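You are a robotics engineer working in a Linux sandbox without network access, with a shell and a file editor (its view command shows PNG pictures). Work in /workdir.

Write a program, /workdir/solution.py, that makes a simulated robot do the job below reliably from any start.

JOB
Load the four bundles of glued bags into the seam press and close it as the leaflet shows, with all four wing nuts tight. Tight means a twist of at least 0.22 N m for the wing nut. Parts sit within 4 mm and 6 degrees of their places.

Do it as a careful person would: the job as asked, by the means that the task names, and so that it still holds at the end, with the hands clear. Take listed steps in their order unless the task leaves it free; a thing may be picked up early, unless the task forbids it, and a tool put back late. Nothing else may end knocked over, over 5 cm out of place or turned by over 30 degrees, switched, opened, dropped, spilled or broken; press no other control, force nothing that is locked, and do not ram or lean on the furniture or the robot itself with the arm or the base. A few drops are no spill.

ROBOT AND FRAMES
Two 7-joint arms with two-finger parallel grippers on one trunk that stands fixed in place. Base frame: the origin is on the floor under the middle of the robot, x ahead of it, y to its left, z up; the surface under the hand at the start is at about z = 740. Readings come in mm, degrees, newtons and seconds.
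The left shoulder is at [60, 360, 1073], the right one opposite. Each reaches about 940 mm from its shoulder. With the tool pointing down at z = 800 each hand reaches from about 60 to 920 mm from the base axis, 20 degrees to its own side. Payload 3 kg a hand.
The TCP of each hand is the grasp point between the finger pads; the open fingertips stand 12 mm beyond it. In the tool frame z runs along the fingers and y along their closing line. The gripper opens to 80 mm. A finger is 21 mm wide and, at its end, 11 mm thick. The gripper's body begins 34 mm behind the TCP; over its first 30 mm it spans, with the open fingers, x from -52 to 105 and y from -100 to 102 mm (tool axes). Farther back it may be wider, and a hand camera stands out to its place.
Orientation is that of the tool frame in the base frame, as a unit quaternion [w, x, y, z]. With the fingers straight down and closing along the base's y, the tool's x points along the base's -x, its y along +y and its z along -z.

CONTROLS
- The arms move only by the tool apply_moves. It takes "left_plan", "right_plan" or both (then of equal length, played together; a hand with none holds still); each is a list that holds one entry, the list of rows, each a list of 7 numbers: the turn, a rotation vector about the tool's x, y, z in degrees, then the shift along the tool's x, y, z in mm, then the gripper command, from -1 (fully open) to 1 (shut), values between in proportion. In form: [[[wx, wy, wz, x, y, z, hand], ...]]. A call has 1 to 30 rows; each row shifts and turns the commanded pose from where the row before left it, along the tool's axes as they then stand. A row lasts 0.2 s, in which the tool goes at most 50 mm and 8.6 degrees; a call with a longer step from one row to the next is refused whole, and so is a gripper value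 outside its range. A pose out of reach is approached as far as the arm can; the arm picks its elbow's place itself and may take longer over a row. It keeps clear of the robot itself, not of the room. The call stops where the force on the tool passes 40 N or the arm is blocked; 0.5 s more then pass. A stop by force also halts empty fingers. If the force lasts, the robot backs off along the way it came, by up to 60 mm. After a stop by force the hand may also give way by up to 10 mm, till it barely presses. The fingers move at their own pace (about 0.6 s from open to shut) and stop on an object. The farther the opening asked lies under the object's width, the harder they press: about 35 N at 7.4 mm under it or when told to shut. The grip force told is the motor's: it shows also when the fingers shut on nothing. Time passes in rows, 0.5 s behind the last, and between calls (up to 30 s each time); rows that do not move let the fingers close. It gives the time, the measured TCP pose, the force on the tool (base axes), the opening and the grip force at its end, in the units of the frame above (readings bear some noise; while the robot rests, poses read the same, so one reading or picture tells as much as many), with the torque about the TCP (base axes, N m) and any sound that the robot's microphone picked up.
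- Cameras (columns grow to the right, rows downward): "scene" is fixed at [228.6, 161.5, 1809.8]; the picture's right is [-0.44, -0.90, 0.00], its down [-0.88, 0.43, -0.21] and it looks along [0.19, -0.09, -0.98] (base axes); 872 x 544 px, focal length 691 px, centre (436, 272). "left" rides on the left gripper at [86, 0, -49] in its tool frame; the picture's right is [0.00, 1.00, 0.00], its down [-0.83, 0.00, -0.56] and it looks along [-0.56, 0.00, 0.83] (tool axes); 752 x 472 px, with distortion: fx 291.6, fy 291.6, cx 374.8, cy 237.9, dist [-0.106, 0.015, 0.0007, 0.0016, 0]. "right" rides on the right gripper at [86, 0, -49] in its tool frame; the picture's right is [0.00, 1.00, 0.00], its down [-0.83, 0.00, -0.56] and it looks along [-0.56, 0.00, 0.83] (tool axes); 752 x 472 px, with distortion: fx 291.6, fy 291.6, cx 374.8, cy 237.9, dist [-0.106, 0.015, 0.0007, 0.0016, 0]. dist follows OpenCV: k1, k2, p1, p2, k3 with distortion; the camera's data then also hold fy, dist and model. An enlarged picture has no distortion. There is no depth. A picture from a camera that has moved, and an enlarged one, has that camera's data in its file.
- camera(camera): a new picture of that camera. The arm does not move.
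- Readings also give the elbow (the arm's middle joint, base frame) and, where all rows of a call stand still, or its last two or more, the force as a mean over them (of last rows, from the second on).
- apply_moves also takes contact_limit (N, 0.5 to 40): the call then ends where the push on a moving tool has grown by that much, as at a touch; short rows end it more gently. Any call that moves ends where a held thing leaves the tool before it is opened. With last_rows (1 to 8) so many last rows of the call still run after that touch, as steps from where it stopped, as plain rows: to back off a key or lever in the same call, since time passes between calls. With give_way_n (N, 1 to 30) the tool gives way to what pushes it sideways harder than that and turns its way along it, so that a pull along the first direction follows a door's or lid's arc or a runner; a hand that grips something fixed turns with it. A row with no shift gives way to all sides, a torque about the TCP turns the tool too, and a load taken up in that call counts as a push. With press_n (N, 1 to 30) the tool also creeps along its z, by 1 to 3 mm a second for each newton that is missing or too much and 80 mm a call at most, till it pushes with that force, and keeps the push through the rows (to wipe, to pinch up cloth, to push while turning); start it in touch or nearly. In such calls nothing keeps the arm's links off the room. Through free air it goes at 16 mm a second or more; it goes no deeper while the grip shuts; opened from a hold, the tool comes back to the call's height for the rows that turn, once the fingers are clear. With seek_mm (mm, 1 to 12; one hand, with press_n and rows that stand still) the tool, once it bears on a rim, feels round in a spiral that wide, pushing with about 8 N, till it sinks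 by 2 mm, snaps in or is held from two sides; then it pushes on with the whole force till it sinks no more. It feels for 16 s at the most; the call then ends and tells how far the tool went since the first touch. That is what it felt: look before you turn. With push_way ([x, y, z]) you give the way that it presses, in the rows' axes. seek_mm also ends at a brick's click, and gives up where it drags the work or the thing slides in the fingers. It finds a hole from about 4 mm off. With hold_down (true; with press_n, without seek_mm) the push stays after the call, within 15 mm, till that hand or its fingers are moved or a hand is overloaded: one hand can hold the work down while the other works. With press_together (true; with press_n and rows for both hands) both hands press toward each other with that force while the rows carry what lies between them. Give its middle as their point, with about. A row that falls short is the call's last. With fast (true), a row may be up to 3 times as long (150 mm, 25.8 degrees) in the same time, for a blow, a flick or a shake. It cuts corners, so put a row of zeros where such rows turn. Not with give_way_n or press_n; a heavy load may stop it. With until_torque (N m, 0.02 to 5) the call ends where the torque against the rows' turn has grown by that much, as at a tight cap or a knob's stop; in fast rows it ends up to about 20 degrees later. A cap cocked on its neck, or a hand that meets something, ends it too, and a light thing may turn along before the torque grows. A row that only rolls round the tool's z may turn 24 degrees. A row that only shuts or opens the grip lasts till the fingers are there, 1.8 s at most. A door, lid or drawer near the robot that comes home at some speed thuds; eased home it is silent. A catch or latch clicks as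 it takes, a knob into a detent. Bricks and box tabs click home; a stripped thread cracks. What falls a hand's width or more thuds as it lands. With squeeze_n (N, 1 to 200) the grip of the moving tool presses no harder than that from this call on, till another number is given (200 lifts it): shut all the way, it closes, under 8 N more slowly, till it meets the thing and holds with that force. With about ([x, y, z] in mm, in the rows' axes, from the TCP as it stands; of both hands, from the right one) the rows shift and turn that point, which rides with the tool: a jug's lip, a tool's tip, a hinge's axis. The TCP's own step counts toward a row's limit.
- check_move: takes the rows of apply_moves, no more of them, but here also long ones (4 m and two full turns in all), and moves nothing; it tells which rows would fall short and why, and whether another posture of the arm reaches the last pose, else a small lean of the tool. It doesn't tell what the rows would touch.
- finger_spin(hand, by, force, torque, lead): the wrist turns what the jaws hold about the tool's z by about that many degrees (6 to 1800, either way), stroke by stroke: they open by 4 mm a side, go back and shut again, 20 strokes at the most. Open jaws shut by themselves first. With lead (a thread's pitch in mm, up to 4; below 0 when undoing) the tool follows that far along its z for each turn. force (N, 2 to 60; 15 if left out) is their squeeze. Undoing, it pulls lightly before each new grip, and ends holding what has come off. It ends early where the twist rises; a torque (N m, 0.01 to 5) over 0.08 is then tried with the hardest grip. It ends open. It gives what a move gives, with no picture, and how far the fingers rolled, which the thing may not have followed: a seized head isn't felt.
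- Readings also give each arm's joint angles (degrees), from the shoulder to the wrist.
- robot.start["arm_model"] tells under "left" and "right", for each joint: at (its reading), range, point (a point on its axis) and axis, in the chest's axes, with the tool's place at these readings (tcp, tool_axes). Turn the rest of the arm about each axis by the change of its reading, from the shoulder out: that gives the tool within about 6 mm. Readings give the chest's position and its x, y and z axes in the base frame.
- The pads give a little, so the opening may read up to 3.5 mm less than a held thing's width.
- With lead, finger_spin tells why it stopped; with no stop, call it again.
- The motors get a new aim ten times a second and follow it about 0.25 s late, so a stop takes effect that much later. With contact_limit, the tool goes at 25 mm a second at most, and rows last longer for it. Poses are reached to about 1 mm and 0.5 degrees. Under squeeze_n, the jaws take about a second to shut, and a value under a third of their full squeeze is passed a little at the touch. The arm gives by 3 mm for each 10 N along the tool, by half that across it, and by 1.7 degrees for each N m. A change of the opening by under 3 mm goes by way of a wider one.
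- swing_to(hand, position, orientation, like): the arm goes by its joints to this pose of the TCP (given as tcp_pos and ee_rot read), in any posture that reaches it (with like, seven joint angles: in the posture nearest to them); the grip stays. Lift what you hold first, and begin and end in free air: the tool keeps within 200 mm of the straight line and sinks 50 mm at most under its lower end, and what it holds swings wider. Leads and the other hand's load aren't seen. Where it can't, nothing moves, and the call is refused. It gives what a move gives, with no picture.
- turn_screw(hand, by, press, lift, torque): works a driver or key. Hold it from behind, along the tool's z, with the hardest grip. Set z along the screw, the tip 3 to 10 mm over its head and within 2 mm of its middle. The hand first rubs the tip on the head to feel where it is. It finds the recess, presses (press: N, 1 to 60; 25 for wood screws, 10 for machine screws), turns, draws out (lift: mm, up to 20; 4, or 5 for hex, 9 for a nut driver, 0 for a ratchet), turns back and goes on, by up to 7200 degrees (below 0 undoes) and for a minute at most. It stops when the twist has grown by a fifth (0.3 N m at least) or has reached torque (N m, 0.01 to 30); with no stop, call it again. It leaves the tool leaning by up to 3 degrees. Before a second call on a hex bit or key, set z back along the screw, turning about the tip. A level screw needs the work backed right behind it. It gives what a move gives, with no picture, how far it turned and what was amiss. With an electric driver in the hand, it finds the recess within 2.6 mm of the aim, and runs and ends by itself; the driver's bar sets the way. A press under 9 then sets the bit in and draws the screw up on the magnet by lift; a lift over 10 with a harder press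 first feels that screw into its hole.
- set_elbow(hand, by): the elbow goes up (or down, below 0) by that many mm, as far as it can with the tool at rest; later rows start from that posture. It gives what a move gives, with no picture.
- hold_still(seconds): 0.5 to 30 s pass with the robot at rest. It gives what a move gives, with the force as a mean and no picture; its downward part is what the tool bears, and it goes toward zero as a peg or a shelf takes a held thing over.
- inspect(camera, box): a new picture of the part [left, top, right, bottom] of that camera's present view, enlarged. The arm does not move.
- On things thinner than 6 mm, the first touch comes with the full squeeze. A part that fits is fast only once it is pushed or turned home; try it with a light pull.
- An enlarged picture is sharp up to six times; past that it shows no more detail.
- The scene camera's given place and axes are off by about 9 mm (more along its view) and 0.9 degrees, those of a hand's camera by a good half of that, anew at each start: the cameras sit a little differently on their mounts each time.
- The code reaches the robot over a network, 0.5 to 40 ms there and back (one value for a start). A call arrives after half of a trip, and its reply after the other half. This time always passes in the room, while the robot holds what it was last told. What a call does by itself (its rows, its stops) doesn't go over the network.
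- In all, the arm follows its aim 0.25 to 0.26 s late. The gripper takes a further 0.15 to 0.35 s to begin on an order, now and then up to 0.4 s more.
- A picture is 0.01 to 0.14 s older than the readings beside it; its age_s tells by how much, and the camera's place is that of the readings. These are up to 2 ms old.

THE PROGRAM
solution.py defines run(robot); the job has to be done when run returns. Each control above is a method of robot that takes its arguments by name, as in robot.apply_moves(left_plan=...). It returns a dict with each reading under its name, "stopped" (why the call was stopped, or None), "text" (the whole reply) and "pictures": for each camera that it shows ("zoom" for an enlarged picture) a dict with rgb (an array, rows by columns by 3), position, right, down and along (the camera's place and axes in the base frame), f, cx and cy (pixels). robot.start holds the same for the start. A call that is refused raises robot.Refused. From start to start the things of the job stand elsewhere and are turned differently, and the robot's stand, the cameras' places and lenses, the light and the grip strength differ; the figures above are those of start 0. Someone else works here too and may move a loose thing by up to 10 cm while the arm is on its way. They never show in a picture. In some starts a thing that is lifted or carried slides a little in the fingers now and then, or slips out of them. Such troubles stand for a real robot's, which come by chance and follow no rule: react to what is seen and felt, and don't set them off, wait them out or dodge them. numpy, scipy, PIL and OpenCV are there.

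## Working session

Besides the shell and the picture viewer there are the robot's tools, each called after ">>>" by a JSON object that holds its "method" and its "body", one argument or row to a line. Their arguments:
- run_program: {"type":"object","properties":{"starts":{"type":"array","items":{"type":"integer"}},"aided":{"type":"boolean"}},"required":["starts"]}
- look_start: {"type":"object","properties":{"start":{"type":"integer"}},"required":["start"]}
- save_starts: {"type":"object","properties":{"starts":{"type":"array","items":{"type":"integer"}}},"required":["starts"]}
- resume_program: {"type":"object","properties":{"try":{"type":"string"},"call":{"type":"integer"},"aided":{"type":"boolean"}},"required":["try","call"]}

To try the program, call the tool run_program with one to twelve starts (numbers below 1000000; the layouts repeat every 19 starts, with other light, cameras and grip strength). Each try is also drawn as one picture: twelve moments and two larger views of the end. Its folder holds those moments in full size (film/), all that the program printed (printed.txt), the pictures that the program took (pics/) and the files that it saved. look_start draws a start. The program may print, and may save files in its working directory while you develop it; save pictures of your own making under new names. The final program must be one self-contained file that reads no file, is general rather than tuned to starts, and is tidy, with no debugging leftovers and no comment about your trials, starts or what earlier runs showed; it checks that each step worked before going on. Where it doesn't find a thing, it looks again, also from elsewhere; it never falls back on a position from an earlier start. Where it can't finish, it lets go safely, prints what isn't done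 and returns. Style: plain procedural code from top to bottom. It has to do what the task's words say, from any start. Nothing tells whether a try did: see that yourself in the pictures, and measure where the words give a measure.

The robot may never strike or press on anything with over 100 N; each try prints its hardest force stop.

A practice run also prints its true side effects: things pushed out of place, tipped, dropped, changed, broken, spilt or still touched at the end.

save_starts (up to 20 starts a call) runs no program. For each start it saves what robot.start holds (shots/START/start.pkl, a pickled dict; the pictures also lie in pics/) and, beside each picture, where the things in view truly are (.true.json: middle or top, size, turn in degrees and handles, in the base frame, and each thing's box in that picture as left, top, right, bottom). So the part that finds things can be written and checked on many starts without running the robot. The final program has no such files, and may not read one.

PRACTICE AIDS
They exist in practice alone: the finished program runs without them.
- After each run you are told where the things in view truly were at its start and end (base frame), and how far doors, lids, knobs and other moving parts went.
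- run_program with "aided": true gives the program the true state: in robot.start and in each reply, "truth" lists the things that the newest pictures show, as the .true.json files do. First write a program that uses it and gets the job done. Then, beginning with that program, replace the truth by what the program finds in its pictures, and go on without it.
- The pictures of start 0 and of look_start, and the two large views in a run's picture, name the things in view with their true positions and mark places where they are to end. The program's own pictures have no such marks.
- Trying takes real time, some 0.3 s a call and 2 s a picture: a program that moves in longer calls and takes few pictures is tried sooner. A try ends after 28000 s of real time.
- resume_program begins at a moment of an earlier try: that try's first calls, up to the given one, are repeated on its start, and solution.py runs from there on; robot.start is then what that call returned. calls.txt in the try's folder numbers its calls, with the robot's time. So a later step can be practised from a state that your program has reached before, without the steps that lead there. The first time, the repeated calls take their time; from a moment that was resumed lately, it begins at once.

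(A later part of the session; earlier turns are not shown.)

```bash
cd /workdir/dev; ls -la; wc -l p*.py dbg.py; cat p1_geom.py
```

```text
total 496
drwxr-xr-x 3 agent agent  4096 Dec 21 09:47 .
drwxr-xr-x 7 agent agent  4096 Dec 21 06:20 ..
-rw-r--r-- 1 agent agent  1591 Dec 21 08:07 a.txt
-rw-r--r-- 1 agent agent   886 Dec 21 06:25 an1.py
-rw-r--r-- 1 agent agent  1412 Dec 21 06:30 an2.py
-rw-r--r-- 1 agent agent  1801 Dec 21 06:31 an3.py
-rw-r--r-- 1 agent agent  2143 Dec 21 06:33 an4.py
-rw-r--r-- 1 agent agent  1554 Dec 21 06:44 an5.py
-rw-r--r-- 1 agent agent  1344 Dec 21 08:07 b.txt
-rw-r--r-- 1 agent agent  2592 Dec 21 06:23 base.py
-rw-r--r-- 1 agent agent   651 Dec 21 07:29 build.py
-rw-r--r-- 1 agent agent 69205 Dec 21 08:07 candsa.pkl
-rw-r--r-- 1 agent agent 77158 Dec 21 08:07 candsb.pkl
-rw-r--r-- 1 agent agent  1009 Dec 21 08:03 col.py
-rw-r--r-- 1 agent agent   635 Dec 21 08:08 cst.py
-rw-r--r-- 1 agent agent  2603 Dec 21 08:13 dbg.py
-rw-r--r-- 1 agent agent  1384 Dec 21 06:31 dims.py
-rw-r--r-- 1 agent agent  4551 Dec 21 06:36 e1.py
-rw-r--r-- 1 agent agent  1063 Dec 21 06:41 e2.py
-rw-r--r-- 1 agent agent  6322 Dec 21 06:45 e3.py
-rw-r--r-- 1 agent agent  2158 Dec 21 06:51 e4.py
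-rw-r--r-- 1 agent agent  2098 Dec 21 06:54 e5.py
-rw-r--r-- 1 agent agent  1704 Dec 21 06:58 e6.py
-rw-r--r-- 1 agent agent  9559 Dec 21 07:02 e7.py
-rw-r--r-- 1 agent agent 10055 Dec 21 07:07 e8.py
-rw-r--r-- 1 agent agent   382 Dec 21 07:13 e9.py
-rw-r--r-- 1 agent agent  7059 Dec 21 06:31 fit.py
-rw-r--r-- 1 agent agent   852 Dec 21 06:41 gaps.py
-rw-r--r-- 1 agent agent  1235 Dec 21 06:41 kin.py
-rw-r--r-- 1 agent agent  1933 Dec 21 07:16 lay.py
-rw-r--r-- 1 agent agent 52284 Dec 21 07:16 layouts.pkl
-rw-r--r-- 1 agent agent  1409 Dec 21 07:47 leaf.py
-rw-r--r-- 1 agent agent  1551 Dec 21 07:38 nutfit.py
drwxr-xr-x 2 agent agent  4096 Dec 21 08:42 old
-rw-r--r-- 1 agent agent 13806 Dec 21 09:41 p1_geom.py
-rw-r--r-- 1 agent agent  5812 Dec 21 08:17 p2_arm.py
-rw-r--r-- 1 agent agent  1458 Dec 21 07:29 p3_aid.py
-rw-r--r-- 1 agent agent 17670 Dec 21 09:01 p3_find.py
-rw-r--r-- 1 agent agent  5568 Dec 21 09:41 p4_plan.py
-rw-r--r-- 1 agent agent 16324 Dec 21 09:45 p5_job.py
-rwxr-xr-x 1 agent agent    88 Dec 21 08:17 pr.sh
-rw-r--r-- 1 agent agent  1589 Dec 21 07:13 show.py
-rw-r--r-- 1 agent agent   474 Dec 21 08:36 t1.py
-rw-r--r-- 1 agent agent   170 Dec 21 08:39 t2.py
-rw-r--r-- 1 agent agent  1243 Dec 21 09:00 t3.py
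-rw-r--r-- 1 agent agent   889 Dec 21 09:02 t4.py
-rw-r--r-- 1 agent agent  1928 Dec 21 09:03 t5.py
-rw-r--r-- 1 agent agent  1658 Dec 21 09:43 t6.py
-rw-r--r-- 1 agent agent  1177 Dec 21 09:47 t7.py
-rw-r--r-- 1 agent agent   700 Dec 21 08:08 tf2.py
-rw-r--r-- 1 agent agent  1027 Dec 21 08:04 tfind.py
-rw-r--r-- 1 agent agent  1416 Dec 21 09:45 tplan.py
-rw-r--r-- 1 agent agent   689 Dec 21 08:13 tsurv.py
-rw-r--r-- 1 agent agent   505 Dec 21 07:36 x1.py
-rw-r--r-- 1 agent agent   936 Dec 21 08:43 x2.py
-rw-r--r-- 1 agent agent    47 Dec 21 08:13 x3.py
-rw-r--r-- 1 agent agent  1127 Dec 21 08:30 x4.py
-rw-r--r-- 1 agent agent   921 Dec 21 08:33 x5.py
-rw-r--r-- 1 agent agent  1072 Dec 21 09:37 x6.py
  332 p1_geom.py
  143 p2_arm.py
   24 p3_aid.py
  366 p3_find.py
  104 p4_plan.py
  417 p5_job.py
   47 dbg.py
 1433 total
"""Load the seam press: bundles, boards, clamp bars, washers and wing nuts, in the leaflet's order.

Lengths are in mm. A pose is a 4 x 4 matrix. A part's frame has its origin in the middle of its
underside, x along its length and z up.
"""
from functools import cache
from itertools import product

import cv2
import numpy as np
from scipy.optimize import least_squares
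from scipy.spatial import ConvexHull, cKDTree
from scipy.spatial.transform import Rotation

# ---------------------------------------------------------------- poses


def frame(p=(0, 0, 0), R=np.eye(3)):
    T = np.eye(4)
    T[:3, :3], T[:3, 3] = R, p
    return T


def turn(axis, degrees):
    return Rotation.from_euler(axis, degrees, degrees=True).as_matrix()


def flat(p, yaw):
    return frame(p, turn('z', yaw))


def inv(T):
    return frame(-T[:3, :3].T @ T[:3, 3], T[:3, :3].T)


def put(T, points):
    return np.asarray(points, float) @ T[:3, :3].T + T[:3, 3]


def twist(d):
    """Pose from a shift and a rotation vector in degrees."""
    return frame(d[:3], Rotation.from_rotvec(d[3:], degrees=True).as_matrix())


def untwist(T):
    return np.r_[T[:3, 3], Rotation.from_matrix(T[:3, :3]).as_rotvec(degrees=True)]


def shifted(T, d):
    return frame(T[:3, 3] + d, T[:3, :3])


def up(T, dz):
    return shifted(T, [0, 0, dz])


def level(T):
    return flat(T[:3, 3], yaw_of(T))


def yaw_of(T):
    return np.degrees(np.arctan2(T[1, 0] - T[0, 1], T[0, 0] + T[1, 1]))


def lean_of(T):
    return np.degrees(np.arccos(min(1., abs(T[2, 2]))))


def nearest(angle, to, period=360):
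    return to + (angle - to + period / 2) % period - period / 2


def apart(A, B):
    return np.linalg.norm(A[:2, 3] - B[:2, 3])


# ---------------------------------------------------------------- shapes


def box(x, y, z, lx, ly, h):
    return 'box', np.array([x - lx / 2, y - ly / 2, z]), np.array([x + lx / 2, y + ly / 2, z + h])


def rod(x, y, z, r, h):
    return 'rod', np.array([x, y, z], float), r, h


def panel(x, y, z, lx, ly):
    return 'panel', *box(x, y, z, lx, ly, 0)[1:]


def ring(x, y, z, r):
    return 'ring', np.array([x, y, z], float), r


def plate(corners, thickness):
    """A convex outline in the x-z plane, that thick along y."""
    faces = [np.array([(x, y, z) for x, z in corners], float) for y in (-thickness / 2, thickness / 2)]
    return 'plate', faces, np.unique(ConvexHull(np.vstack(faces)).equations.round(6), axis=0)


def stud(x, y, z):
    return [rod(x, y, z, 3.92, STUD_TOP - 1.7 - z), rod(x, y, STUD_TOP - 1.7, 3, 1.7)]


CORNERS = [(-1, -1), (1, 1), (-1, 1), (1, -1)]
STUD_X, STUD_Y, STUD_TOP = 100, 56, 109
POCKET_Y = 37.5
TABLE = 740
WING = [(8, 2.5), (13.9, 4.2), (20.9, 12), (20.5, 19.3), (18.2, 22.3), (12.2, 22.4), (7.1, 12.1)]
SHAPE = {
    'bed': [box(0, 0, 0, 247.2, 163.2, 22.5), box(0, 0, 22.5, 139.2, 15.2, 10)]
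    + [box(85 * a, 30 * b, 22.5, 5.4, 27.4, 6) for a, b in CORNERS]
    + [piece for a, b in CORNERS for piece in stud(STUD_X * a, STUD_Y * b, 22.5)],
    'middle board': [box(0, 0, 0, 236, 152, 6), box(0, 0, 6, 139.5, 15.8, 10.7)]
    + [box(85 * a, 30 * b, 6, 5.6, 28, 5.8) for a, b in CORNERS]
    + [ring(STUD_X * a, STUD_Y * b, 6, 5.3) for a, b in CORNERS],
    'top board': [box(0, 0, 0, 235.6, 151.6, 11.5), box(0, 0, 11.5, 139.3, 15.3, 20.5)]
    + [ring(STUD_X * a, STUD_Y * b, 11.5, 5.3) for a, b in CORNERS],
    'leaflet': [box(155, 0, -2, 300, 420, 2), panel(50.5, -101.5, 0, 69, 102)],
    'bundle': [box(0, 0, 0, 160, 54.6, 18), panel(-44.55, 0, 18, 64, 48.1), panel(44.55, 0, 18, 64, 48.1)],
    'clamp bar': [box(0, 0, 0, 151.5, 24, 12), ring(-STUD_Y, 0, 12, 5.2), ring(STUD_Y, 0, 12, 5.2)],
    'washer': [rod(0, 0, 0, 11, 9), ring(0, 0, 9, 4.6), ring(0, 0, .3, 11)],
    'wing nut': [rod(0, 0, 0, 8.4, 11.1), ring(0, 0, 11.1, 4.4), ring(0, 0, .3, 8.4)]
    + [plate([(a * x, z) for x, z in WING], 3.8) for a in (-1, 1)],
}
# In the tool's frame: the gripper's rail, its body, the block behind that, the camera, its stalk and the wrist.
HAND = [box(0, 0, -34, 48, 170, 12), box(-5, 0, -104, 68, 208, 74), box(-42, 0, -80, 20, 150, 39),
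        box(88, 0, -81, 38, 24, 36), box(55, 0, -95, 50, 10, 27), box(0, 0, -260, 170, 170, 156)]


def line_points(a, b, step):
    a, b = np.array(a, float), np.array(b, float)
    length = np.linalg.norm(b - a)
    n = max(1, int(length / step + .137))
    return a + ((np.arange(n) + .5) / n)[:, None] * (b - a), np.tile((b - a) / length, (n, 1))


def ring_points(centre, r, step):
    a = np.linspace(0, 2 * np.pi, max(12, int(2 * np.pi * r / step)), endpoint=False)
    return centre + r * np.c_[np.cos(a), np.sin(a), 0 * a], np.c_[-np.sin(a), np.cos(a), 0 * a]


def outline(shape, eye, step):
    """Points on the edges of a shape as seen from eye, and the edges' directions there."""
    edges = []
    for kind, *s in shape:
        if kind in ('box', 'panel'):
            lo, hi = s
            c = [(lo[0], lo[1]), (hi[0], lo[1]), (hi[0], hi[1]), (lo[0], hi[1])]
            edges += [line_points((*c[i - 1], hi[2]), (*c[i], hi[2]), 2 * step) for i in range(4)]
        elif kind == 'rod':
            c, r, h = s
            edges.append(ring_points(c + [0, 0, h], r, step / 2))
            d = eye[:2] - c[:2]
            if np.linalg.norm(d) > 3 * r and h > 2:
                for a in np.arctan2(d[1], d[0]) + np.array([-1, 1]) * np.arccos(r / np.linalg.norm(d)):
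                    foot = c + [r * np.cos(a), r * np.sin(a), 0]
                    edges.append(line_points(foot, foot + [0, 0, h], step))
        elif kind == 'ring':
            edges.append(ring_points(s[0], s[1], step / 2))
        elif kind == 'plate':
            edges += [line_points(a, b, step) for face in s[0] for a, b in zip(face, face[1:])]
    return np.vstack([e[0] for e in edges]), np.vstack([e[1] for e in edges])


def hidden(points, eye, shape, grow):
    """Which points the solids of a shape, grown by that much, hide from eye."""
    d = eye - points
    d[np.abs(d) < 1e-9] = 1e-9
    hit = np.zeros(len(points), bool)
    for kind, *s in shape:
        if kind == 'box':
            a, b = (s[0] - grow - points) / d, (s[1] + grow - points) / d
            t0, t1 = np.minimum(a, b).max(1), np.maximum(a, b).min(1)
        elif kind == 'rod':
            c, r, h = s
            q = points[:, :2] - c[:2]
            A, B = (d[:, :2] ** 2).sum(1), (q * d[:, :2]).sum(1)
            root = np.sqrt(np.maximum(B * B - A * ((q * q).sum(1) - (r + grow) ** 2), 0))
            a, b = (c[2] - grow - points[:, 2]) / d[:, 2], (c[2] + h + grow - points[:, 2]) / d[:, 2]
            t0, t1 = np.maximum((-B - root) / A, np.minimum(a, b)), np.minimum((root - B) / A, np.maximum(a, b))
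        elif kind == 'plate':
            slope = d @ s[1][:, :3].T + 1e-12
            t = (grow - s[1][:, 3] - points @ s[1][:, :3].T) / slope
            t0, t1 = np.where(slope < 0, t, -np.inf).max(1), np.where(slope > 0, t, np.inf).min(1)
        else:
            continue
        hit |= (t0 < t1) & (t1 > 0) & (t0 < 1)
    return hit


@cache
def surface(name):
    """Points that cover a shape's upper side and mark the rim of its underside."""
    points = []
    for kind, *s in SHAPE[name]:
        if kind == 'box':
            x, y = np.meshgrid(*[np.linspace(s[0][i], s[1][i], int((s[1][i] - s[0][i]) / 5) + 2) for i in (0, 1)])
            points += [np.c_[x.ravel(), y.ravel(), np.full(x.size, s[1][2])], list(product(*zip(s[0], s[1])))]
        elif kind == 'rod':
            points += [ring_points(s[0] + [0, 0, z], s[1], 3)[0] for z in (0, s[2])]
        elif kind == 'plate':
            points += s[0]
    return np.vstack(points)


def obstacles(things, near, but=None, within=230):
    points = np.vstack([np.empty((0, 3))] + [put(thing['pose'], surface(thing['name'])) for thing in things if thing is not but])
    return points[np.linalg.norm(points[:, :2] - near[:2, 3], axis=1) < within]


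def finger_shape(opening):
    return [box(0, s * (opening / 2 + (inner + outer) / 2), z, 21, outer - inner, h) for s in (-1, 1)
            for inner, outer, z, h in ((0, 14, 0, 12), (0, 20, -10, 10), (6, 27, -34, 24))]


# ---------------------------------------------------------------- fitting shapes to pictures


def pixels(pic, points):
    """Where points, given in the camera's frame, show in its picture."""
    xy = points[:, :2] / np.maximum(points[:, 2:], 1.)
    if 'dist' in pic:
        k1, k2, p1, p2, k3 = pic['dist']
        x, y = xy.T
        r2 = np.minimum(x * x + y * y, 4.)
        k = 1 + r2 * (k1 + r2 * (k2 + r2 * k3))
        xy = np.c_[x * k + 2 * p1 * x * y + p2 * (r2 + 2 * x * x), y * k + p1 * (r2 + 2 * y * y) + 2 * p2 * x * y]
    return xy * [pic['f'], pic.get('fy', pic['f'])] + [pic['cx'], pic['cy']]


def sample(image, uv):
    uv = uv.astype(np.float32)
    return cv2.remap(image, uv[..., 0], uv[..., 1], cv2.INTER_CUBIC, borderMode=cv2.BORDER_REPLICATE)


def in_view(pic, points, margin=4):
    """Which points of the base frame lie inside the picture and are not behind a finger."""
    uv = pixels(pic, put(inv(pic['camera']), points))
    inside = (uv > margin).all(1) & (uv < np.array(pic['rgb'].shape[1::-1]) - 1 - margin).all(1)
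    T = inv(pic['tool'])
    return inside & ~hidden(put(T, points), put(T, pic['camera'][:3, 3]), finger_shape(pic['opening']), .6)


def soft(pic):
    if 'soft' not in pic:
        pic['soft'] = cv2.GaussianBlur(np.log(pic['rgb'].astype(np.float32) + 40), (0, 0), .8)
    return pic['soft']


def edge_peaks(pic, uv, normal, reach):
    """Offsets and strengths of the colour edges along each normal, in half-pixel steps."""
    s = np.arange(-np.ceil(reach) - 1.5, np.ceil(reach) + 1.6, .5)
    across = uv[:, None] + s[None, :, None] * normal[:, None]
    along = (normal[:, ::-1] * [1, -1])[:, None]
    profile = sum(sample(soft(pic), across + k * along) for k in (-1.5, 0, 1.5)) / 3
    slope = np.linalg.norm(profile[:, 2:] - profile[:, :-2], axis=2)
    a, b, c = slope[:, :-2], slope[:, 1:-1], slope[:, 2:]
    peak = (b > a) & (b >= c) & (b > .015)
    offset = s[2:-2] + .25 * (a - c) / np.minimum(a - 2 * b + c, -1e-6)
    return np.where(peak, offset, 0), np.where(peak, b, 0)


def best_shift(strength, J, sigma):
    """Random search for the change of pose that lays most outline points on edges."""
    rng = np.random.default_rng(0)
    some = slice(None, None, 1 + len(J) // 300)
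    strength, J = np.minimum(strength[some], .3).astype(np.float32) ** .5, J[some]
    n = strength.shape[1]
    tries = rng.normal(size=(3000, 6)) * sigma * .7
    for blur, spread in ((6, .25), (4, .12), (3, .06), (2, .03), (2, 0)):
        field = cv2.GaussianBlur(cv2.dilate(strength, np.ones((1, 3))), (4 * blur + 1, 1), blur / 1.5)
        field = np.pad(field, ((0, 0), (1, 1)))
        k = np.clip(np.rint(2 * tries @ J.T + (n + 1) / 2), 0, n + 1).astype(int)
        score = field[np.arange(len(J)), k].mean(1) * (1 - .005 * ((tries / sigma) ** 2).sum(1))
        best = tries[np.argsort(-score)[:30]]
        tries = np.vstack([best, np.repeat(best, 50, 0) + rng.normal(size=(1500, 6)) * sigma * spread])
    return best[0]


def fit(pic, shape, guess, sigma, covers=()):
    """Refine a pose on the picture's edges; sigma tells how unsure the guess is (shift, turn).

    Gives the pose and the share of the visible outline that lies on an edge.
    """
    sigma = np.array(sigma, float)
    prior = np.diag(sigma ** -2)
    to_camera, eye = inv(pic['camera']), pic['camera'][:3, 3]
    step = np.clip(4 * np.linalg.norm(eye - guess[:3, 3]) / pic['f'], .3, 2.5)
    d = np.zeros(6)
    for tolerance in (None, 4, 2.5, 1.5):
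        T = guess @ twist(d)
        points, along = outline(shape, put(inv(T), eye), step)
        seen = ~hidden(points, put(inv(T), eye), shape, -.2) & in_view(pic, put(T, points))
        for other, pose in covers:
            seen &= ~hidden(put(inv(pose) @ T, points), put(inv(pose), eye), other, .6)
        if seen.sum() < 12:
            return guess, 0.
        points, along = points[seen], along[seen]
        uv = pixels(pic, put(to_camera @ T, points))
        tangent = pixels(pic, put(to_camera @ T, points + .1 * along)) - uv
        normal = tangent[:, ::-1] * [1, -1] / np.maximum(np.linalg.norm(tangent, axis=1), 1e-9)[:, None]
        J = np.stack([((pixels(pic, put(to_camera @ guess @ twist(d + e), points)) - uv) * normal).sum(1) / .02
                      for e in .02 * np.eye(6)], 1)
        if tolerance is None:
            reach = np.clip(2 * np.percentile(np.linalg.norm(J * sigma, axis=1), 80), 5, 120)
            d = best_shift(edge_peaks(pic, uv, normal, reach)[1], J, sigma)
            continue
        offset, strength = edge_peaks(pic, uv, normal, tolerance)
        x, rows = np.zeros(6), np.arange(len(points))
        for tol in tolerance * np.array([1, .7, .5, .4]):
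            miss = offset - (J @ x)[:, None]
            k = (np.sqrt(strength) * np.exp(-.5 * (miss / tol) ** 2)).argmax(1)
            weight = np.minimum(strength[rows, k] / .1, 1) / (1 + (2 * miss[rows, k] / tol) ** 2) ** 2 / (tol / 2 + 1) ** 2
            x = np.linalg.solve((J.T * weight) @ J + prior, (J.T * weight) @ offset[rows, k] - prior @ d)
        d = d + x
    good = (np.abs(offset[rows, k] - J @ x) < 1.2) & (strength[rows, k] > .025)
    pic.setdefault('marks', []).append((uv + normal * (J @ x)[:, None], good))  # DEV
    return guess @ twist(d), good.mean()



def fit_well(pic, shape, guess, sigma, covers=()):
    """The same, with a second and wider search where the first leaves part of the outline off its edges."""
    pose, quality = fit(pic, shape, guess, sigma, covers)
    if quality < .9:
        wider = fit(pic, shape, guess, 2 * np.array(sigma), covers)
        if wider[1] > quality + .04:
            return wider
    return pose, quality
```

```bash
cd /workdir/dev; cat p2_arm.py; cat dbg.py; cat build.py
```

```text
# ---------------------------------------------------------------- arms and hand cameras

DOWN = np.diag([-1., 1, -1])
SIDE = {'left': 1, 'right': -1}
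OTHER = {'left': 'right', 'right': 'left'}
MOUNT = frame((86, 0, -49), np.array([[0, -.8269, -.5624], [1, 0, 0], [0, -.5624, .8269]]))
TIP = 12
state = {}


def order(control, **arguments):
    """Call one of the robot's controls and keep its readings."""
    reply = getattr(state['robot'], control)(**arguments)
    state['readings'].update(reply)
    state['calls'] = state.get('calls', 0) + 1  # DEV
    note_call(control, reply)  # DEV
    return reply


def reading(hand, name):
    return np.array(state['readings'][hand + '_' + name], float)


def tool(hand):
    return frame(reading(hand, 'tcp_pos'), Rotation.from_quat(np.roll(reading(hand, 'ee_rot'), -1)).as_matrix())


def tool_at(p, yaw, tilt=0.):
    return frame(p, turn('z', yaw) @ turn('y', tilt) @ DOWN)


def bearing(hand, p):
    return np.degrees(np.arctan2(p[1] - 360 * SIDE[hand], p[0] - 60))


def radius(hand, p):
    return np.hypot(p[1] - 360 * SIDE[hand], p[0] - 60)


def easy_yaw(hand, p):
    """The tool's yaw at which the wrist is in the middle of its range."""
    return bearing(hand, p) - 45 * SIDE[hand]


def tool_yaw(hand, T):
    return nearest(np.degrees(np.arctan2(-T[0, 1], T[1, 1])), easy_yaw(hand, T[:3, 3]))


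def play(hand, rows, **options):
    """Run rows of (turn, shift) with the hand's present grip, till they end or the call is stopped."""
    rows = [[float(v) for v in row] + [state['grip'][hand]] for row in rows]
    for first in range(0, len(rows), 30):
        reply = order('apply_moves', **{hand + '_plan': [rows[first:first + 30]]}, **options)
        if reply['stopped']:
            break
    return reply


def rows_to(hand, start, goal, pace):
    """Rows along a straight line, eased in and out, that turn the wrist the way that it can go."""
    yaws = [tool_yaw(hand, T) for T in (start, goal)]
    leans = [turn('z', -yaw) @ T[:3, :3] for yaw, T in zip(yaws, (start, goal))]
    lean = Rotation.from_matrix(leans[0].T @ leans[1]).as_rotvec(degrees=True)
    shift = goal[:3, 3] - start[:3, 3]
    size = max(np.linalg.norm(shift) / 45, (abs(yaws[1] - yaws[0]) + np.linalg.norm(lean)) / 8) / pace
    n = int(np.ceil(size)) + (2 if size > 1 else 0)
    weights = np.ones(max(n, 1))
    if n > 2:
        weights[[0, -1]] = .4
    rows, last = [], start
    for t in np.cumsum(weights) / weights.sum():
        here = frame(start[:3, 3] + t * shift,
                     turn('z', yaws[0] + t * (yaws[1] - yaws[0])) @ leans[0] @ twist(np.r_[0, 0, 0, t * lean])[:3, :3])
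        rows.append(np.roll(untwist(inv(last) @ here), 3))
        last = here
    return rows


def go(hand, *goals, pace=1., **options):
    """Move the tool through these poses and let it settle."""
    rows, start = [], tool(hand)
    for goal in goals:
        rows += rows_to(hand, start, goal, pace)
        start = goal
    return play(hand, rows + [np.zeros(6)] * 2, **options)


def glide(hand, *goals, pace=.3, limit=None, give_way=30):
    """A short move in the yielding mode, which is the exact one; tells whether the tool touched something."""
    options = {'contact_limit': limit} if limit else {}
    return bool(go(hand, *goals, pace=pace, give_way_n=give_way, **options)['stopped'])


def swing(hand, goal):
    """Move by the joints to a pose in free air, ending with the elbow straight up."""
    p = goal[:3, 3] - 207 * goal[:3, 2]
    out, up = radius(hand, p) - 88, p[2] - 1073
    d = np.clip(np.hypot(out, up), 210, 715)
    shoulder = 75.4 - np.degrees(np.arctan2(up, out) + np.arccos((327 ** 2 + d * d - 393 ** 2) / (654 * d)))
    elbow = 206.7 - np.degrees(np.arccos((327 ** 2 + 393 ** 2 - d * d) / (654 * 393)))
    like = [-SIDE[hand] * bearing(hand, p), shoulder, 0, elbow, 0, 180 - shoulder - elbow,
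            SIDE[hand] * (tool_yaw(hand, goal) - bearing(hand, p))]
    order('swing_to', hand=hand, position=goal[:3, 3].tolist(), like=[float(q) for q in like],
          orientation=np.roll(Rotation.from_matrix(goal[:3, :3]).as_quat(), 1).tolist())
    order('hold_still', seconds=.5)


def open_to(hand, opening, **options):
    state['grip'][hand] = float(np.clip(1 - opening / 40, -1, 1))
    play(hand, [np.zeros(6)] * 2, **options)
    return float(reading(hand, 'opening'))


def look(hand, at=None, width=None):
    """A picture of the hand's camera, enlarged to about that width round a point if one is given."""
    T = tool(hand)
    if at is None:
        pic = order('camera', camera=hand)['pictures'][hand]
    else:
        lens = state['lens'][hand]
        point = put(inv(T @ state['mount'][hand]), [at])
        size = np.array(lens['rgb'].shape[1::-1])
        half = np.minimum(max(lens['f'] * width / max(point[0, 2], 1) / 2, size[0] / 12) * size / size[0], size / 2)
        middle = np.clip(pixels(lens, point)[0], half, size - half)
        pic = order('inspect', camera=hand, box=[int(v) for v in np.r_[middle - half, middle + half]])['pictures']['zoom']
    pic = dict(pic, hand=hand, tool=T, camera=T @ state['mount'][hand], opening=float(reading(hand, 'opening')))
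    keep(pic)  # DEV
    return pic


def aimed_at(point, distance, yaw, tilt=0., below=0.):
    """The tool's pose from which its camera sees a point, that many degrees under the picture's middle."""
    R = tool_at((0, 0, 0), yaw, tilt)[:3, :3]
    ray = R @ MOUNT[:3, :3] @ turn('x', -below)[:, 2]
    return frame(np.asarray(point) - distance * ray - R @ MOUNT[:3, 3], R)


def begin(robot):
    state.update(robot=robot, readings=dict(robot.start), mount={hand: MOUNT for hand in SIDE},
                 lens={hand: robot.start['pictures'].get(hand) for hand in SIDE},
                 grip={hand: -1. for hand in SIDE}, blocked=[])


import pickle, time
PICS = []
T_START = time.time()
def log(*a):
    with np.printoptions(precision=2, suppress=True, linewidth=200):
        print(f"[{state.get('calls', 0)} {state['readings']['time']:.0f}s]", *[round(float(v), 2) if isinstance(v, (float, np.floating)) else v for v in a], flush=True)
def extra(reply):
    return [l for l in reply['text'].split('\n') if not l.startswith(('time', 'left_', 'right_', 'chest')) and 'joints allow' not in l]
def note_call(control, reply):
    e = [l.replace("; the commanded pose now lies on the row's line, as far along as the tool got", '').replace('the force on the tool changed by as much as was asked', 'touch') for l in extra(reply) if not l.startswith(('stops so far', 'hardest press', 'taken')) and 'times; it has' not in l]
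    if e: log('    *', control, e)
    if 'left_elbow' in reply:
        y = reply['left_elbow'][1]
        if y > max(410, state.get('elbow_y', 0)) + 3:
            state['elbow_y'] = y; log('    ! left elbow', reading('left', 'elbow'), reading('left', 'joint angles'))
def keep(pic):
    pic['call'] = state['calls']
    pic['truth'] = state['readings'].get('truth')
    PICS.append(pic)
def dump():
    out = []
    for p in PICS:
        q = {k: v for k, v in p.items() if k not in ('soft', 'rgb', 'maps')}
        q['png'] = cv2.imencode('.jpg', p['rgb'], [cv2.IMWRITE_JPEG_QUALITY, 97, cv2.IMWRITE_JPEG_SAMPLING_FACTOR, cv2.IMWRITE_JPEG_SAMPLING_FACTOR_444])[1]
        out.append(q)
    pickle.dump(out, open('pics.pkl', 'wb'))
    pickle.dump({k: v for k, v in state.items() if k not in ('robot', 'readings')}, open('state.pkl', 'wb'))
    print('real', time.time() - T_START)
def truth(name):
    return [flat([*t['centre'][:2], t['foot_top_z'][0]], t['yaw']) for t in state['robot'].start['truth'] if name in t['name']]
def ft(hand):
    return np.r_[reading(hand, 'force'), reading(hand, 'torque')]

POINTS = {}
SAVED = None
def checkpoint(k):
    state['step'] = k
    POINTS[k] = pickle.dumps({n: ({h: {a: (b[:, :, :0] if a == 'rgb' else b) for a, b in l.items()} for h, l in v.items()} if n == 'lens' else v) for n, v in state.items() if n not in ('robot', 'readings')})
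    pickle.dump(POINTS, open('points.pkl', 'wb'))
    log('STEP', k)
def restore():
    if SAVED:
        import base64, zlib
        state.update(pickle.loads(zlib.decompress(base64.b64decode(SAVED))))
        order('hold_still', seconds=.5)

NAMES={'press bed':'bed','glued sleeve bundle':'bundle','thin middle board':'middle board','green top board':'top board','clamp bar':'clamp bar','thick washer':'washer','wing nut':'wing nut'}
import sys,pickle,base64,zlib,os
from show import folder
# build.py [aid] [RUN:STEP] [extra.py]
a=sys.argv[1:]
parts=['p1_geom.py','dbg.py','p2_arm.py','p3_aid.py' if 'aid' in a else 'p3_find.py','p4_plan.py','p5_job.py']+[x for x in a if x.endswith('.py')]
s=''.join(open(p).read() for p in parts)
for x in a:
    if ':' in x:
        run,k=x.split(':')
        b=pickle.load(open(folder(run)+'/points.pkl','rb'))[int(k)]
        s=s.replace('SAVED = None','SAVED = %r'%base64.b64encode(zlib.compress(b)))
        print('resume',os.path.basename(folder(run)),'call',pickle.loads(b)['calls'])
open('../solution.py','w').write(s)
compile(s,'s','exec')
```

```bash
cd /workdir/dev; cat p3_find.py
```

```text
# ---------------------------------------------------------------- finding things

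COUNT = {'bed': 1, 'leaflet': 1, 'top board': 1, 'middle board': 1, 'clamp bar': 2, 'bundle': 4, 'wing nut': 4, 'washer': 4}
SMALL = ('washer', 'wing nut')
WIDE = ('leaflet', 'top board', 'middle board')
# How a part may lie after a fall: its turns about x and y.
TOPPLED = {'washer': [(90, 0), (25, 0)], 'wing nut': [(90, 18), (90, 0), (90, -18), (120, 0), (30, 0), (0, 30)]}
TILTED = list(product((-30, -15, 0, 15, 30), (-24, -12, 0, 12, 24)))
# Colour beside the table's, in logarithms: (0 brightness, 1 red over green or 2 green over blue), least, most.
TINT = {'bed': (1, .02, 1), 'leaflet': (2, -1, .1), 'top board': (1, -1, -.17), 'middle board': (1, -.05, .2),
        'bundle': (0, 0, 2), 'clamp bar': (2, -1, -.02), 'wing nut': (2, .06, 2), 'washer': (0, -4, -.3)}
WORKTOP = np.array([[160., -520], [880, 640]])
VIEWS = [('left', 560, 260, 1230), ('right', 560, -220, 1230), ('left', 470, 90, 1180), ('right', 440, -90, 1180),
         ('left', 660, 150, 1200), ('right', 660, -110, 1200)]


def bed():
    return state['things'][0]


def known():
    return [thing for thing in state['things'] if not thing['lost']]


def covers(but=None):
    return [(SHAPE[thing['name']], thing['pose']) for thing in known() if thing is not but]


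def missing(name):
    return COUNT[name] - sum(thing['name'] == name for thing in known())


def on_table(pose):
    return abs(pose[2, 3] - TABLE) < 4.5 and lean_of(pose) < 2.5 and pose[2, 2] > 0


def shown(pic, name, pose, but=None):
    """The share of a thing in that pose that a picture can show."""
    points = put(pose, surface(name))
    seen = in_view(pic, points)
    for shape, other in covers(but):
        seen &= ~hidden(put(inv(other), points), put(inv(other), pic['camera'][:3, 3]), shape, -2)
    return seen.mean()


def grid(area, z, cell):
    x, y = np.meshgrid(*[np.arange(lo, hi, cell) for lo, hi in area.T], indexing='ij')
    return np.stack([x, y, np.full(x.shape, float(z))], 2)


def from_above(pic, image, points):
    """An image of the camera, laid out on a grid of points; and where the camera sees that grid."""
    uv = pixels(pic, put(inv(pic['camera']), points.reshape(-1, 3))).reshape(*points.shape[:2], 2)
    few = points[::3, ::3]
    seen = in_view(pic, few.reshape(-1, 3)).reshape(few.shape[:2]).astype(np.uint8)
    return sample(image, uv), cv2.resize(seen, points.shape[1::-1], interpolation=cv2.INTER_NEAREST) > 0


def tints(rgb):
    return np.log(rgb + 10.) @ np.array([[0, 1, 0], [1, -1, 1], [0, 0, -1]])


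def colour(pic, points):
    points = points[in_view(pic, points)]
    if not len(points):
        return np.full(3, np.nan)
    return tints(np.median(sample(pic['rgb'], pixels(pic, put(inv(pic['camera']), points))[None])[0], 0))


def table_colour(pic):
    return colour(pic, grid(np.array([[260, -400], [760, 500]]), TABLE, 10).reshape(-1, 3))


def has_colour(pic, name, pose):
    channel, least, most = TINT[name]
    return least < (colour(pic, put(pose, surface(name) * [.85, .85, 1])) - table_colour(pic))[channel] < most


def peaks(score, apart_by, count):
    found = np.argwhere(score == cv2.dilate(score, np.ones((apart_by, apart_by))))
    return found[np.argsort(-score[tuple(found.T)].astype(float))[:count]]


def edge_maps(pic, points):
    """How clearly an edge runs in each of eight directions, if what the picture shows lies on that grid."""
    image, seen = from_above(pic, soft(pic), points)
    gx, gy = cv2.Sobel(image, -1, 0, 1) / 8, cv2.Sobel(image, -1, 1, 0) / 8
    xx, xy, yy = [np.einsum('ijk,ijk->ij', a, b) for a, b in ((gx, gx), (gx, gy), (gy, gy))]
    across = [np.sqrt(np.abs(xx * np.sin(a) ** 2 - xy * np.sin(2 * a) + yy * np.cos(a) ** 2)) for a in np.arange(8) * np.pi / 8]
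    maps = [np.where(seen, np.maximum(across[k] - across[k - 4], 0) / (across[k] + .04), .2) for k in range(8)]
    return [(255 * cv2.GaussianBlur(m, (0, 0), .7)).astype(np.uint8) for m in maps]


def guesses(pic, area, cell, name, rests, count):
    """The likeliest poses of a thing in an area, by sliding and turning its outline over the picture's edges."""
    found, maps = [], {}
    margin = int(np.linalg.norm(surface(name), axis=1).max() / cell) + 2
    nx, ny = grid(area, 0, cell).shape[:2]
    for rest in rests:
        eye = put(inv(rest), [0, 0, 1e4])
        points, along = outline(SHAPE[name], eye, 1.5 * cell)
        seen = ~hidden(points, eye, SHAPE[name], -.2) & (np.abs(along @ rest[2, :3]) < .9) & (put(rest, points)[:, 2] < rest[2, 3] + 112)
        some = slice(None, None, 1 + seen.sum() // 130)
        points, along = put(rest, points[seen][some]), along[seen][some] @ rest[:3, :3].T
        heights = 2.5 * cell * np.rint(points[:, 2] / cell / 2.5)
        for z in set(heights) - set(maps):
            maps[z] = edge_maps(pic, grid(area + cell * margin * np.array([[-1], [1]]), z, cell))
        step = np.degrees(2 * cell / np.linalg.norm(points[:, :2], axis=1).max())
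        best, best_yaw = np.zeros((nx, ny), np.uint16), np.zeros((nx, ny))
        for yaw in np.arange(-20, 20, step) if name == 'leaflet' else np.arange(0, 360 if lean_of(rest) > 1 else 180, step):
            cells = np.rint(points @ turn('z', yaw).T / cell).astype(int) + margin
            ways = np.rint((np.degrees(np.arctan2(along[:, 1], along[:, 0])) + yaw) / 22.5).astype(int) % 8
            score = np.zeros((nx, ny), np.uint16)
            for (i, j, _), z, way in zip(cells, heights, ways):
                score += maps[z][way][i:i + nx, j:j + ny]
            best_yaw[score > best] = yaw
            best = np.maximum(best, score)
        found += [(best[i, j] / len(points), flat((*(area[0] + cell * np.array([i, j])), 0), best_yaw[i, j]) @ rest)
                  for i, j in peaks(best, 15, count)]
    return [pose for _, pose in sorted(found, key=lambda pair: -pair[0])[:count]]


def resting(name, z, about_x=0., about_y=0.):
    """The pose of a thing, leaning so, that has its middle over the origin and its lowest point at that height."""
    R = turn('y', about_y) @ turn('x', about_x)
    points = surface(name) @ R.T
    return frame(np.r_[-(points.max(0) + points.min(0))[:2] / 2, z - points[:, 2].min()], R)


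def middle(name, pose):
    return put(pose, (surface(name).min(0) + surface(name).max(0)) / 2)


def blobs(pic, area, name, count):
    """Where a picture shows spots of a small part's size and colour: their places on the table or on other things."""
    points = grid(area, TABLE + 10, 1.5)
    image, seen = from_above(pic, pic['rgb'], points)
    light, red, yellow = np.moveaxis(tints(image) - table_colour(pic), 2, 0).astype(np.float32)
    like = np.clip(yellow - 2 * np.abs(red - .08), 0, .6) if name == 'wing nut' else np.clip(-light - 2 * np.maximum(yellow, 0), 0, 1.2) / 2
    score = np.where(seen, cv2.GaussianBlur(like, (0, 0), 3) - cv2.GaussianBlur(like, (0, 0), 10), 0)
    tops, eye, found = obstacles(known(), pic['camera'], None, np.inf), pic['camera'][:3, 3], []
    for i, j in peaks(score, 15, count):
        ray = points[i, j] + np.arange(120, -1, -2)[:, None] * (eye - points[i, j]) / (eye[2] - TABLE - 10)
        floor = np.array([tops[near, 2].max(initial=TABLE) for near in cKDTree(tops[:, :2]).query_ball_point(ray[:, :2], 4)])
        k = np.argmax(ray[:, 2] <= floor + 10.01)
        if score[i, j] > .05:
            found.append(np.r_[ray[k, :2], floor[k]])
    return found


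def taken(name, pose):
    """Whether a thing in that pose would lie where a known thing is."""
    for thing in known():
        solid = surface(thing['name'])
        inside = put(inv(thing['pose']) @ pose, surface(name) * [.8, .8, .6] + [0, 0, 1])
        top = SHAPE[thing['name']][0][2][2] if thing['name'] not in SMALL else solid[:, 2].max()
        if ((inside > np.r_[solid.min(0)[:2], -300]) & (inside < np.r_[solid.max(0)[:2], top + 1])).all(1).mean() > .2:
            return True
    return False


def best_fit(pic, name, poses, sigma):
    fits = [fit(pic, SHAPE[name], pose, sigma, covers()) for pose in poses]
    log('    spot', name, [round(float(q), 2) for _, q in fits], max(fits, key=lambda pair: pair[1])[0][:3, 3], lean_of(max(fits, key=lambda pair: pair[1])[0]))  # DEV
    return max(fits, key=lambda pair: pair[1])


def around(point, reach):
    return point[:2] + reach * np.array([[-1.], [1]])


def enlarged(pic, name, pose):
    return look(pic['hand'], middle(name, pose), 130 if name in SMALL else 3 * np.ptp(surface(name)[:, :2]))


def believable(pic, name, pose, quality):
    return (quality > (.68 if name in SMALL else .78) and shown(pic, name, pose) > .6
            and has_colour(pic, name, pose) and not taken(name, pose))


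def note(name, pose):
    """Enter a thing that was found, in the place of the nearest lost one of its kind."""
    lost = [thing for thing in state['things'] if thing['name'] == name and thing['lost']]
    if not lost:
        lost = [dict(name=name, pose=pose, loaded=name == 'bed')]
        state['things'] += lost
    min(lost, key=lambda thing: apart(thing['pose'], pose)).update(pose=pose if name == 'leaflet' else lying(pose), lost=False)


def spot_small(pic, area, name):
    """Likely poses of washers or nuts in a picture, each fitted in an enlarged one."""
    tries = missing(name) + 3
    for point in blobs(pic, area, name, 12):
        upright = shifted(resting(name, 0), point)
        if tries and not taken(name, upright):
            tries -= 1
            zoom = enlarged(pic, name, upright)
            pose, quality = best_fit(zoom, name, guesses(zoom, around(point, 14), .6, name, [resting(name, point[2])], 2), [1, 1, 1.5, 1.5, 1.5, 1.5])
            if quality < .75 and state['started']:
                rests = [resting(name, point[2], *lean) for lean in TOPPLED[name]]
                pose, quality = best_fit(zoom, name, [pose] + guesses(zoom, around(point, 14), .6, name, rests, 5), [1, 1, 1.5, 6, 6, 6])
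            yield pose, quality


def spot_large(pic, area, name, fallen):
    """Likely poses of a larger thing that lies flat on the table or, if it has fallen, on other things."""
    tries = missing(name) + 2
    heights = TABLE + np.arange(0, 115 if fallen else 1, 14)
    rests = [frame((0, 0, z), turn('y', -60 * (name == 'leaflet'))) for z in heights]
    for pose in guesses(pic, area, 2.5, name, rests, 12 * len(rests)):
        if tries and not taken(name, pose) and has_colour(pic, name, pose):
            tries -= 1
            zoom = enlarged(pic, name, pose)
            pose, quality = best_fit(zoom, name, [pose], [3, 3, 4, 1, 1, 2])
            if fallen and quality < .85:
                rests = [resting(name, z, *lean) for z in heights for lean in TILTED]
                pose, quality = best_fit(zoom, name, [pose] + guesses(zoom, around(middle(name, pose), 40), 2.5, name, rests, 6), [3, 3, 6, 5, 4, 2])
            yield pose, quality


def spot(pic, name, doubtful, near=None):
    """Note the missing things of a kind that a picture shows; those not flat on the table go to the doubtful."""
    points = grid(WORKTOP if near is None else around(near, 150), TABLE, 10).reshape(-1, 3)
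    points = points[in_view(pic, points), :2]
    if len(points) < 200 or not missing(name):
        return
    area = np.array([points.min(0), points.max(0)])
    for pose, quality in spot_small(pic, area, name) if name in SMALL else spot_large(pic, area, name, near is not None):
        if believable(pic, name, pose, quality):
            note(name, pose) if on_table(pose) or name == 'leaflet' else doubtful.append((name, pose))
        if not missing(name):
            break


def lying(pose):
    return level(pose) if lean_of(pose) < 2.5 and pose[2, 2] > 0 else pose


def move_press(board, pose):
    """Move the press, with all that is in it, so that one of its boards has that pose."""
    change = level(pose) @ inv(board['pose'])
    for thing in state['things']:
        if thing['loaded']:
            thing['pose'] = level(change @ thing['pose'])


def rise(hand, z=TABLE + 210):
    if tool(hand)[2, 3] < z - 10:
        go(hand, up(tool(hand), z - tool(hand)[2, 3]))


def park(hand):
    """Take a hand aside, to where its camera watches the press."""
    p = np.array([560, 340 * SIDE[hand], 1230])
    x, y, _ = (bed()['pose'][:3, 3] if state['things'] else [0, 0, 0]) - p
    if np.linalg.norm(tool(hand)[:3, 3] - p) > 20:
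        rise(hand)
        swing(hand, tool_at(p, np.degrees(np.arctan2(y, x))))


def overview(hand, *point):
    if apart(tool(OTHER[hand]), frame(point)) < 420 or tool(OTHER[hand])[2, 3] < 1150:
        park(OTHER[hand])
    rise(hand)
    swing(hand, tool_at(point, 0, 20))
    return look(hand)


def top_board():
    """The uppermost board that is in the press so far."""
    boards = [thing for thing in state['things'] if thing['loaded'] and thing['name'] in ('bed', 'middle board', 'top board')]
    return max(boards, key=lambda thing: thing['pose'][2, 3])


def find_press(pic):
    """Find the press anew by its uppermost board; tells whether the picture shows it."""
    board = top_board()
    old, name = board['pose'], board['name']
    for again in (False, True):
        for pose in guesses(pic, around(old[:3, 3], 130), 2.5, name, [flat((0, 0, old[2, 3]), 0)], 3) if again else [old]:
            pose = flat(pose[:3, 3], nearest(yaw_of(pose), yaw_of(old), 180))
            move_press(board, pose)
            pose, quality = fit(look(pic['hand'], middle(name, pose), 420), SHAPE[name], pose, [3, 3, 1.5, .3, .3, 1.5], covers(board))
            log('    press', name, untwist(inv(old) @ pose), quality)  # DEV
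            moved = quality > .7 and np.abs(put(pose, surface(name)) - put(old, surface(name))).max() > 6
            move_press(board, pose if moved else old)
            if quality > .7:
                return True
    return False


def check_places(pics):
    """Measure the loose things anew; one that these pictures should show and don't is lost."""
    for thing in state['things']:
        name = thing['name']
        pic = max(pics[-1:] if name in WIDE else pics, key=lambda pic: round(shown(pic, name, thing['pose'], thing), 1))
        if not thing['loaded'] and name != 'leaflet' and shown(pic, name, thing['pose'], thing) > .75:
            thing['lost'] = True
            pose, quality = fit(pic, SHAPE[name], thing['pose'], [1.5, 1.5, 1, .3, .3, 1], covers())
            if quality < .8:
                pose, quality = best_fit(enlarged(pic, name, thing['pose']), name, [thing['pose']], [2, 2, 1.5, 1, 1, 2])
            if believable(pic, name, pose, quality) and on_table(pose) == on_table(thing['pose']):
                thing.update(pose=lying(pose), lost=False)


def survey():
    """Find the press and all loose things, from one place after the other till none is missing."""
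    press_found, doubtful = False, []
    for k, (hand, x, y, z) in enumerate(VIEWS):
        wide = overview(hand, x, y, z)
        press_found = press_found or find_press(wide)
        pics = [look(hand, [near, y + 25 * SIDE[hand], TABLE], 760) for near in (x - 180, x + 100)] + [wide]
        check_places(pics)
        for name, pose in doubtful:
            if missing(name) and shown(wide, name, pose) > .6:
                pose, quality = best_fit(enlarged(wide, name, pose), name, [pose], [3, 3, 3, 3, 3, 3])
                if believable(wide, name, pose, quality):
                    note(name, pose)
        for name in COUNT:
            for pic in pics[-1:] if name in WIDE else pics[:-1]:
                spot(pic, name, doubtful)
        for thing in state['things']:
            if thing['lost'] and thing['name'] not in SMALL:
                spot(look(hand, thing['pose'][:3, 3], 650), thing['name'], doubtful, thing['pose'][:3, 3])
        log('  survey', hand, {name: missing(name) for name in COUNT if missing(name)}, len(doubtful))  # DEV
        if k and press_found and not any(map(missing, COUNT)):
            break


def calibrate(hand):
    """Find how a hand's camera sits on its mount, from five views of the bed."""
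    park(OTHER[hand])
    centre, views = put(bed()['pose'], [0, 0, 45]), []
    for yaw, tilt in ((0, 30), (-20, 0), (-85, 0), (-150, 0), (-75, 25)):
        swing(hand, aimed_at(centre, 330, yaw * SIDE[hand], tilt, -6))
        pic = look(hand, centre, 400)
        pose, quality = fit(pic, SHAPE['bed'], bed()['pose'], [8, 8, 6, .7, .7, 1.5])
        told = frame(pic['position'], np.array([pic['right'], pic['down'], pic['along']]).T)
        log('    cal', untwist(inv(bed()['pose']) @ pose), quality)  # DEV
        if quality > .7:
            views.append((pic['tool'] @ twist(untwist(inv(pic['tool']) @ told @ inv(MOUNT)) / 2), inv(pic['camera']) @ pose))

    def miss(x):
        errors = [untwist(inv(G) @ flat(x[6:9], x[9]) @ inv(C) @ inv(MOUNT @ twist(x[:6]))) for G, C in views]
        return np.r_[np.ravel(errors / np.array([.5, .5, .5, .1, .1, .1])), x[:3] / 4, x[3:6] / .5, x[8] - TABLE]
    x = least_squares(miss, np.r_[np.zeros(6), bed()['pose'][:3, 3], yaw_of(bed()['pose'])], loss='soft_l1', f_scale=2).x
    log('mount', hand, x)  # DEV
    state['mount'][hand] = MOUNT @ twist(x[:6])
    move_press(bed(), flat(x[6:9], x[9]))


def get_ready():
    state.update(things=[], started=False)
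    for hand in SIDE:
        rise(hand, TABLE + 330)
    for view in VIEWS:
        if missing('bed'):
            spot(overview(*view), 'bed', [])
    for hand in SIDE:
        calibrate(hand)
    survey()
    state['started'] = True
    state['table'] = cv2.convexHull(obstacles(state['things'], np.eye(4), None, np.inf)[:, :2].astype(np.float32))
```

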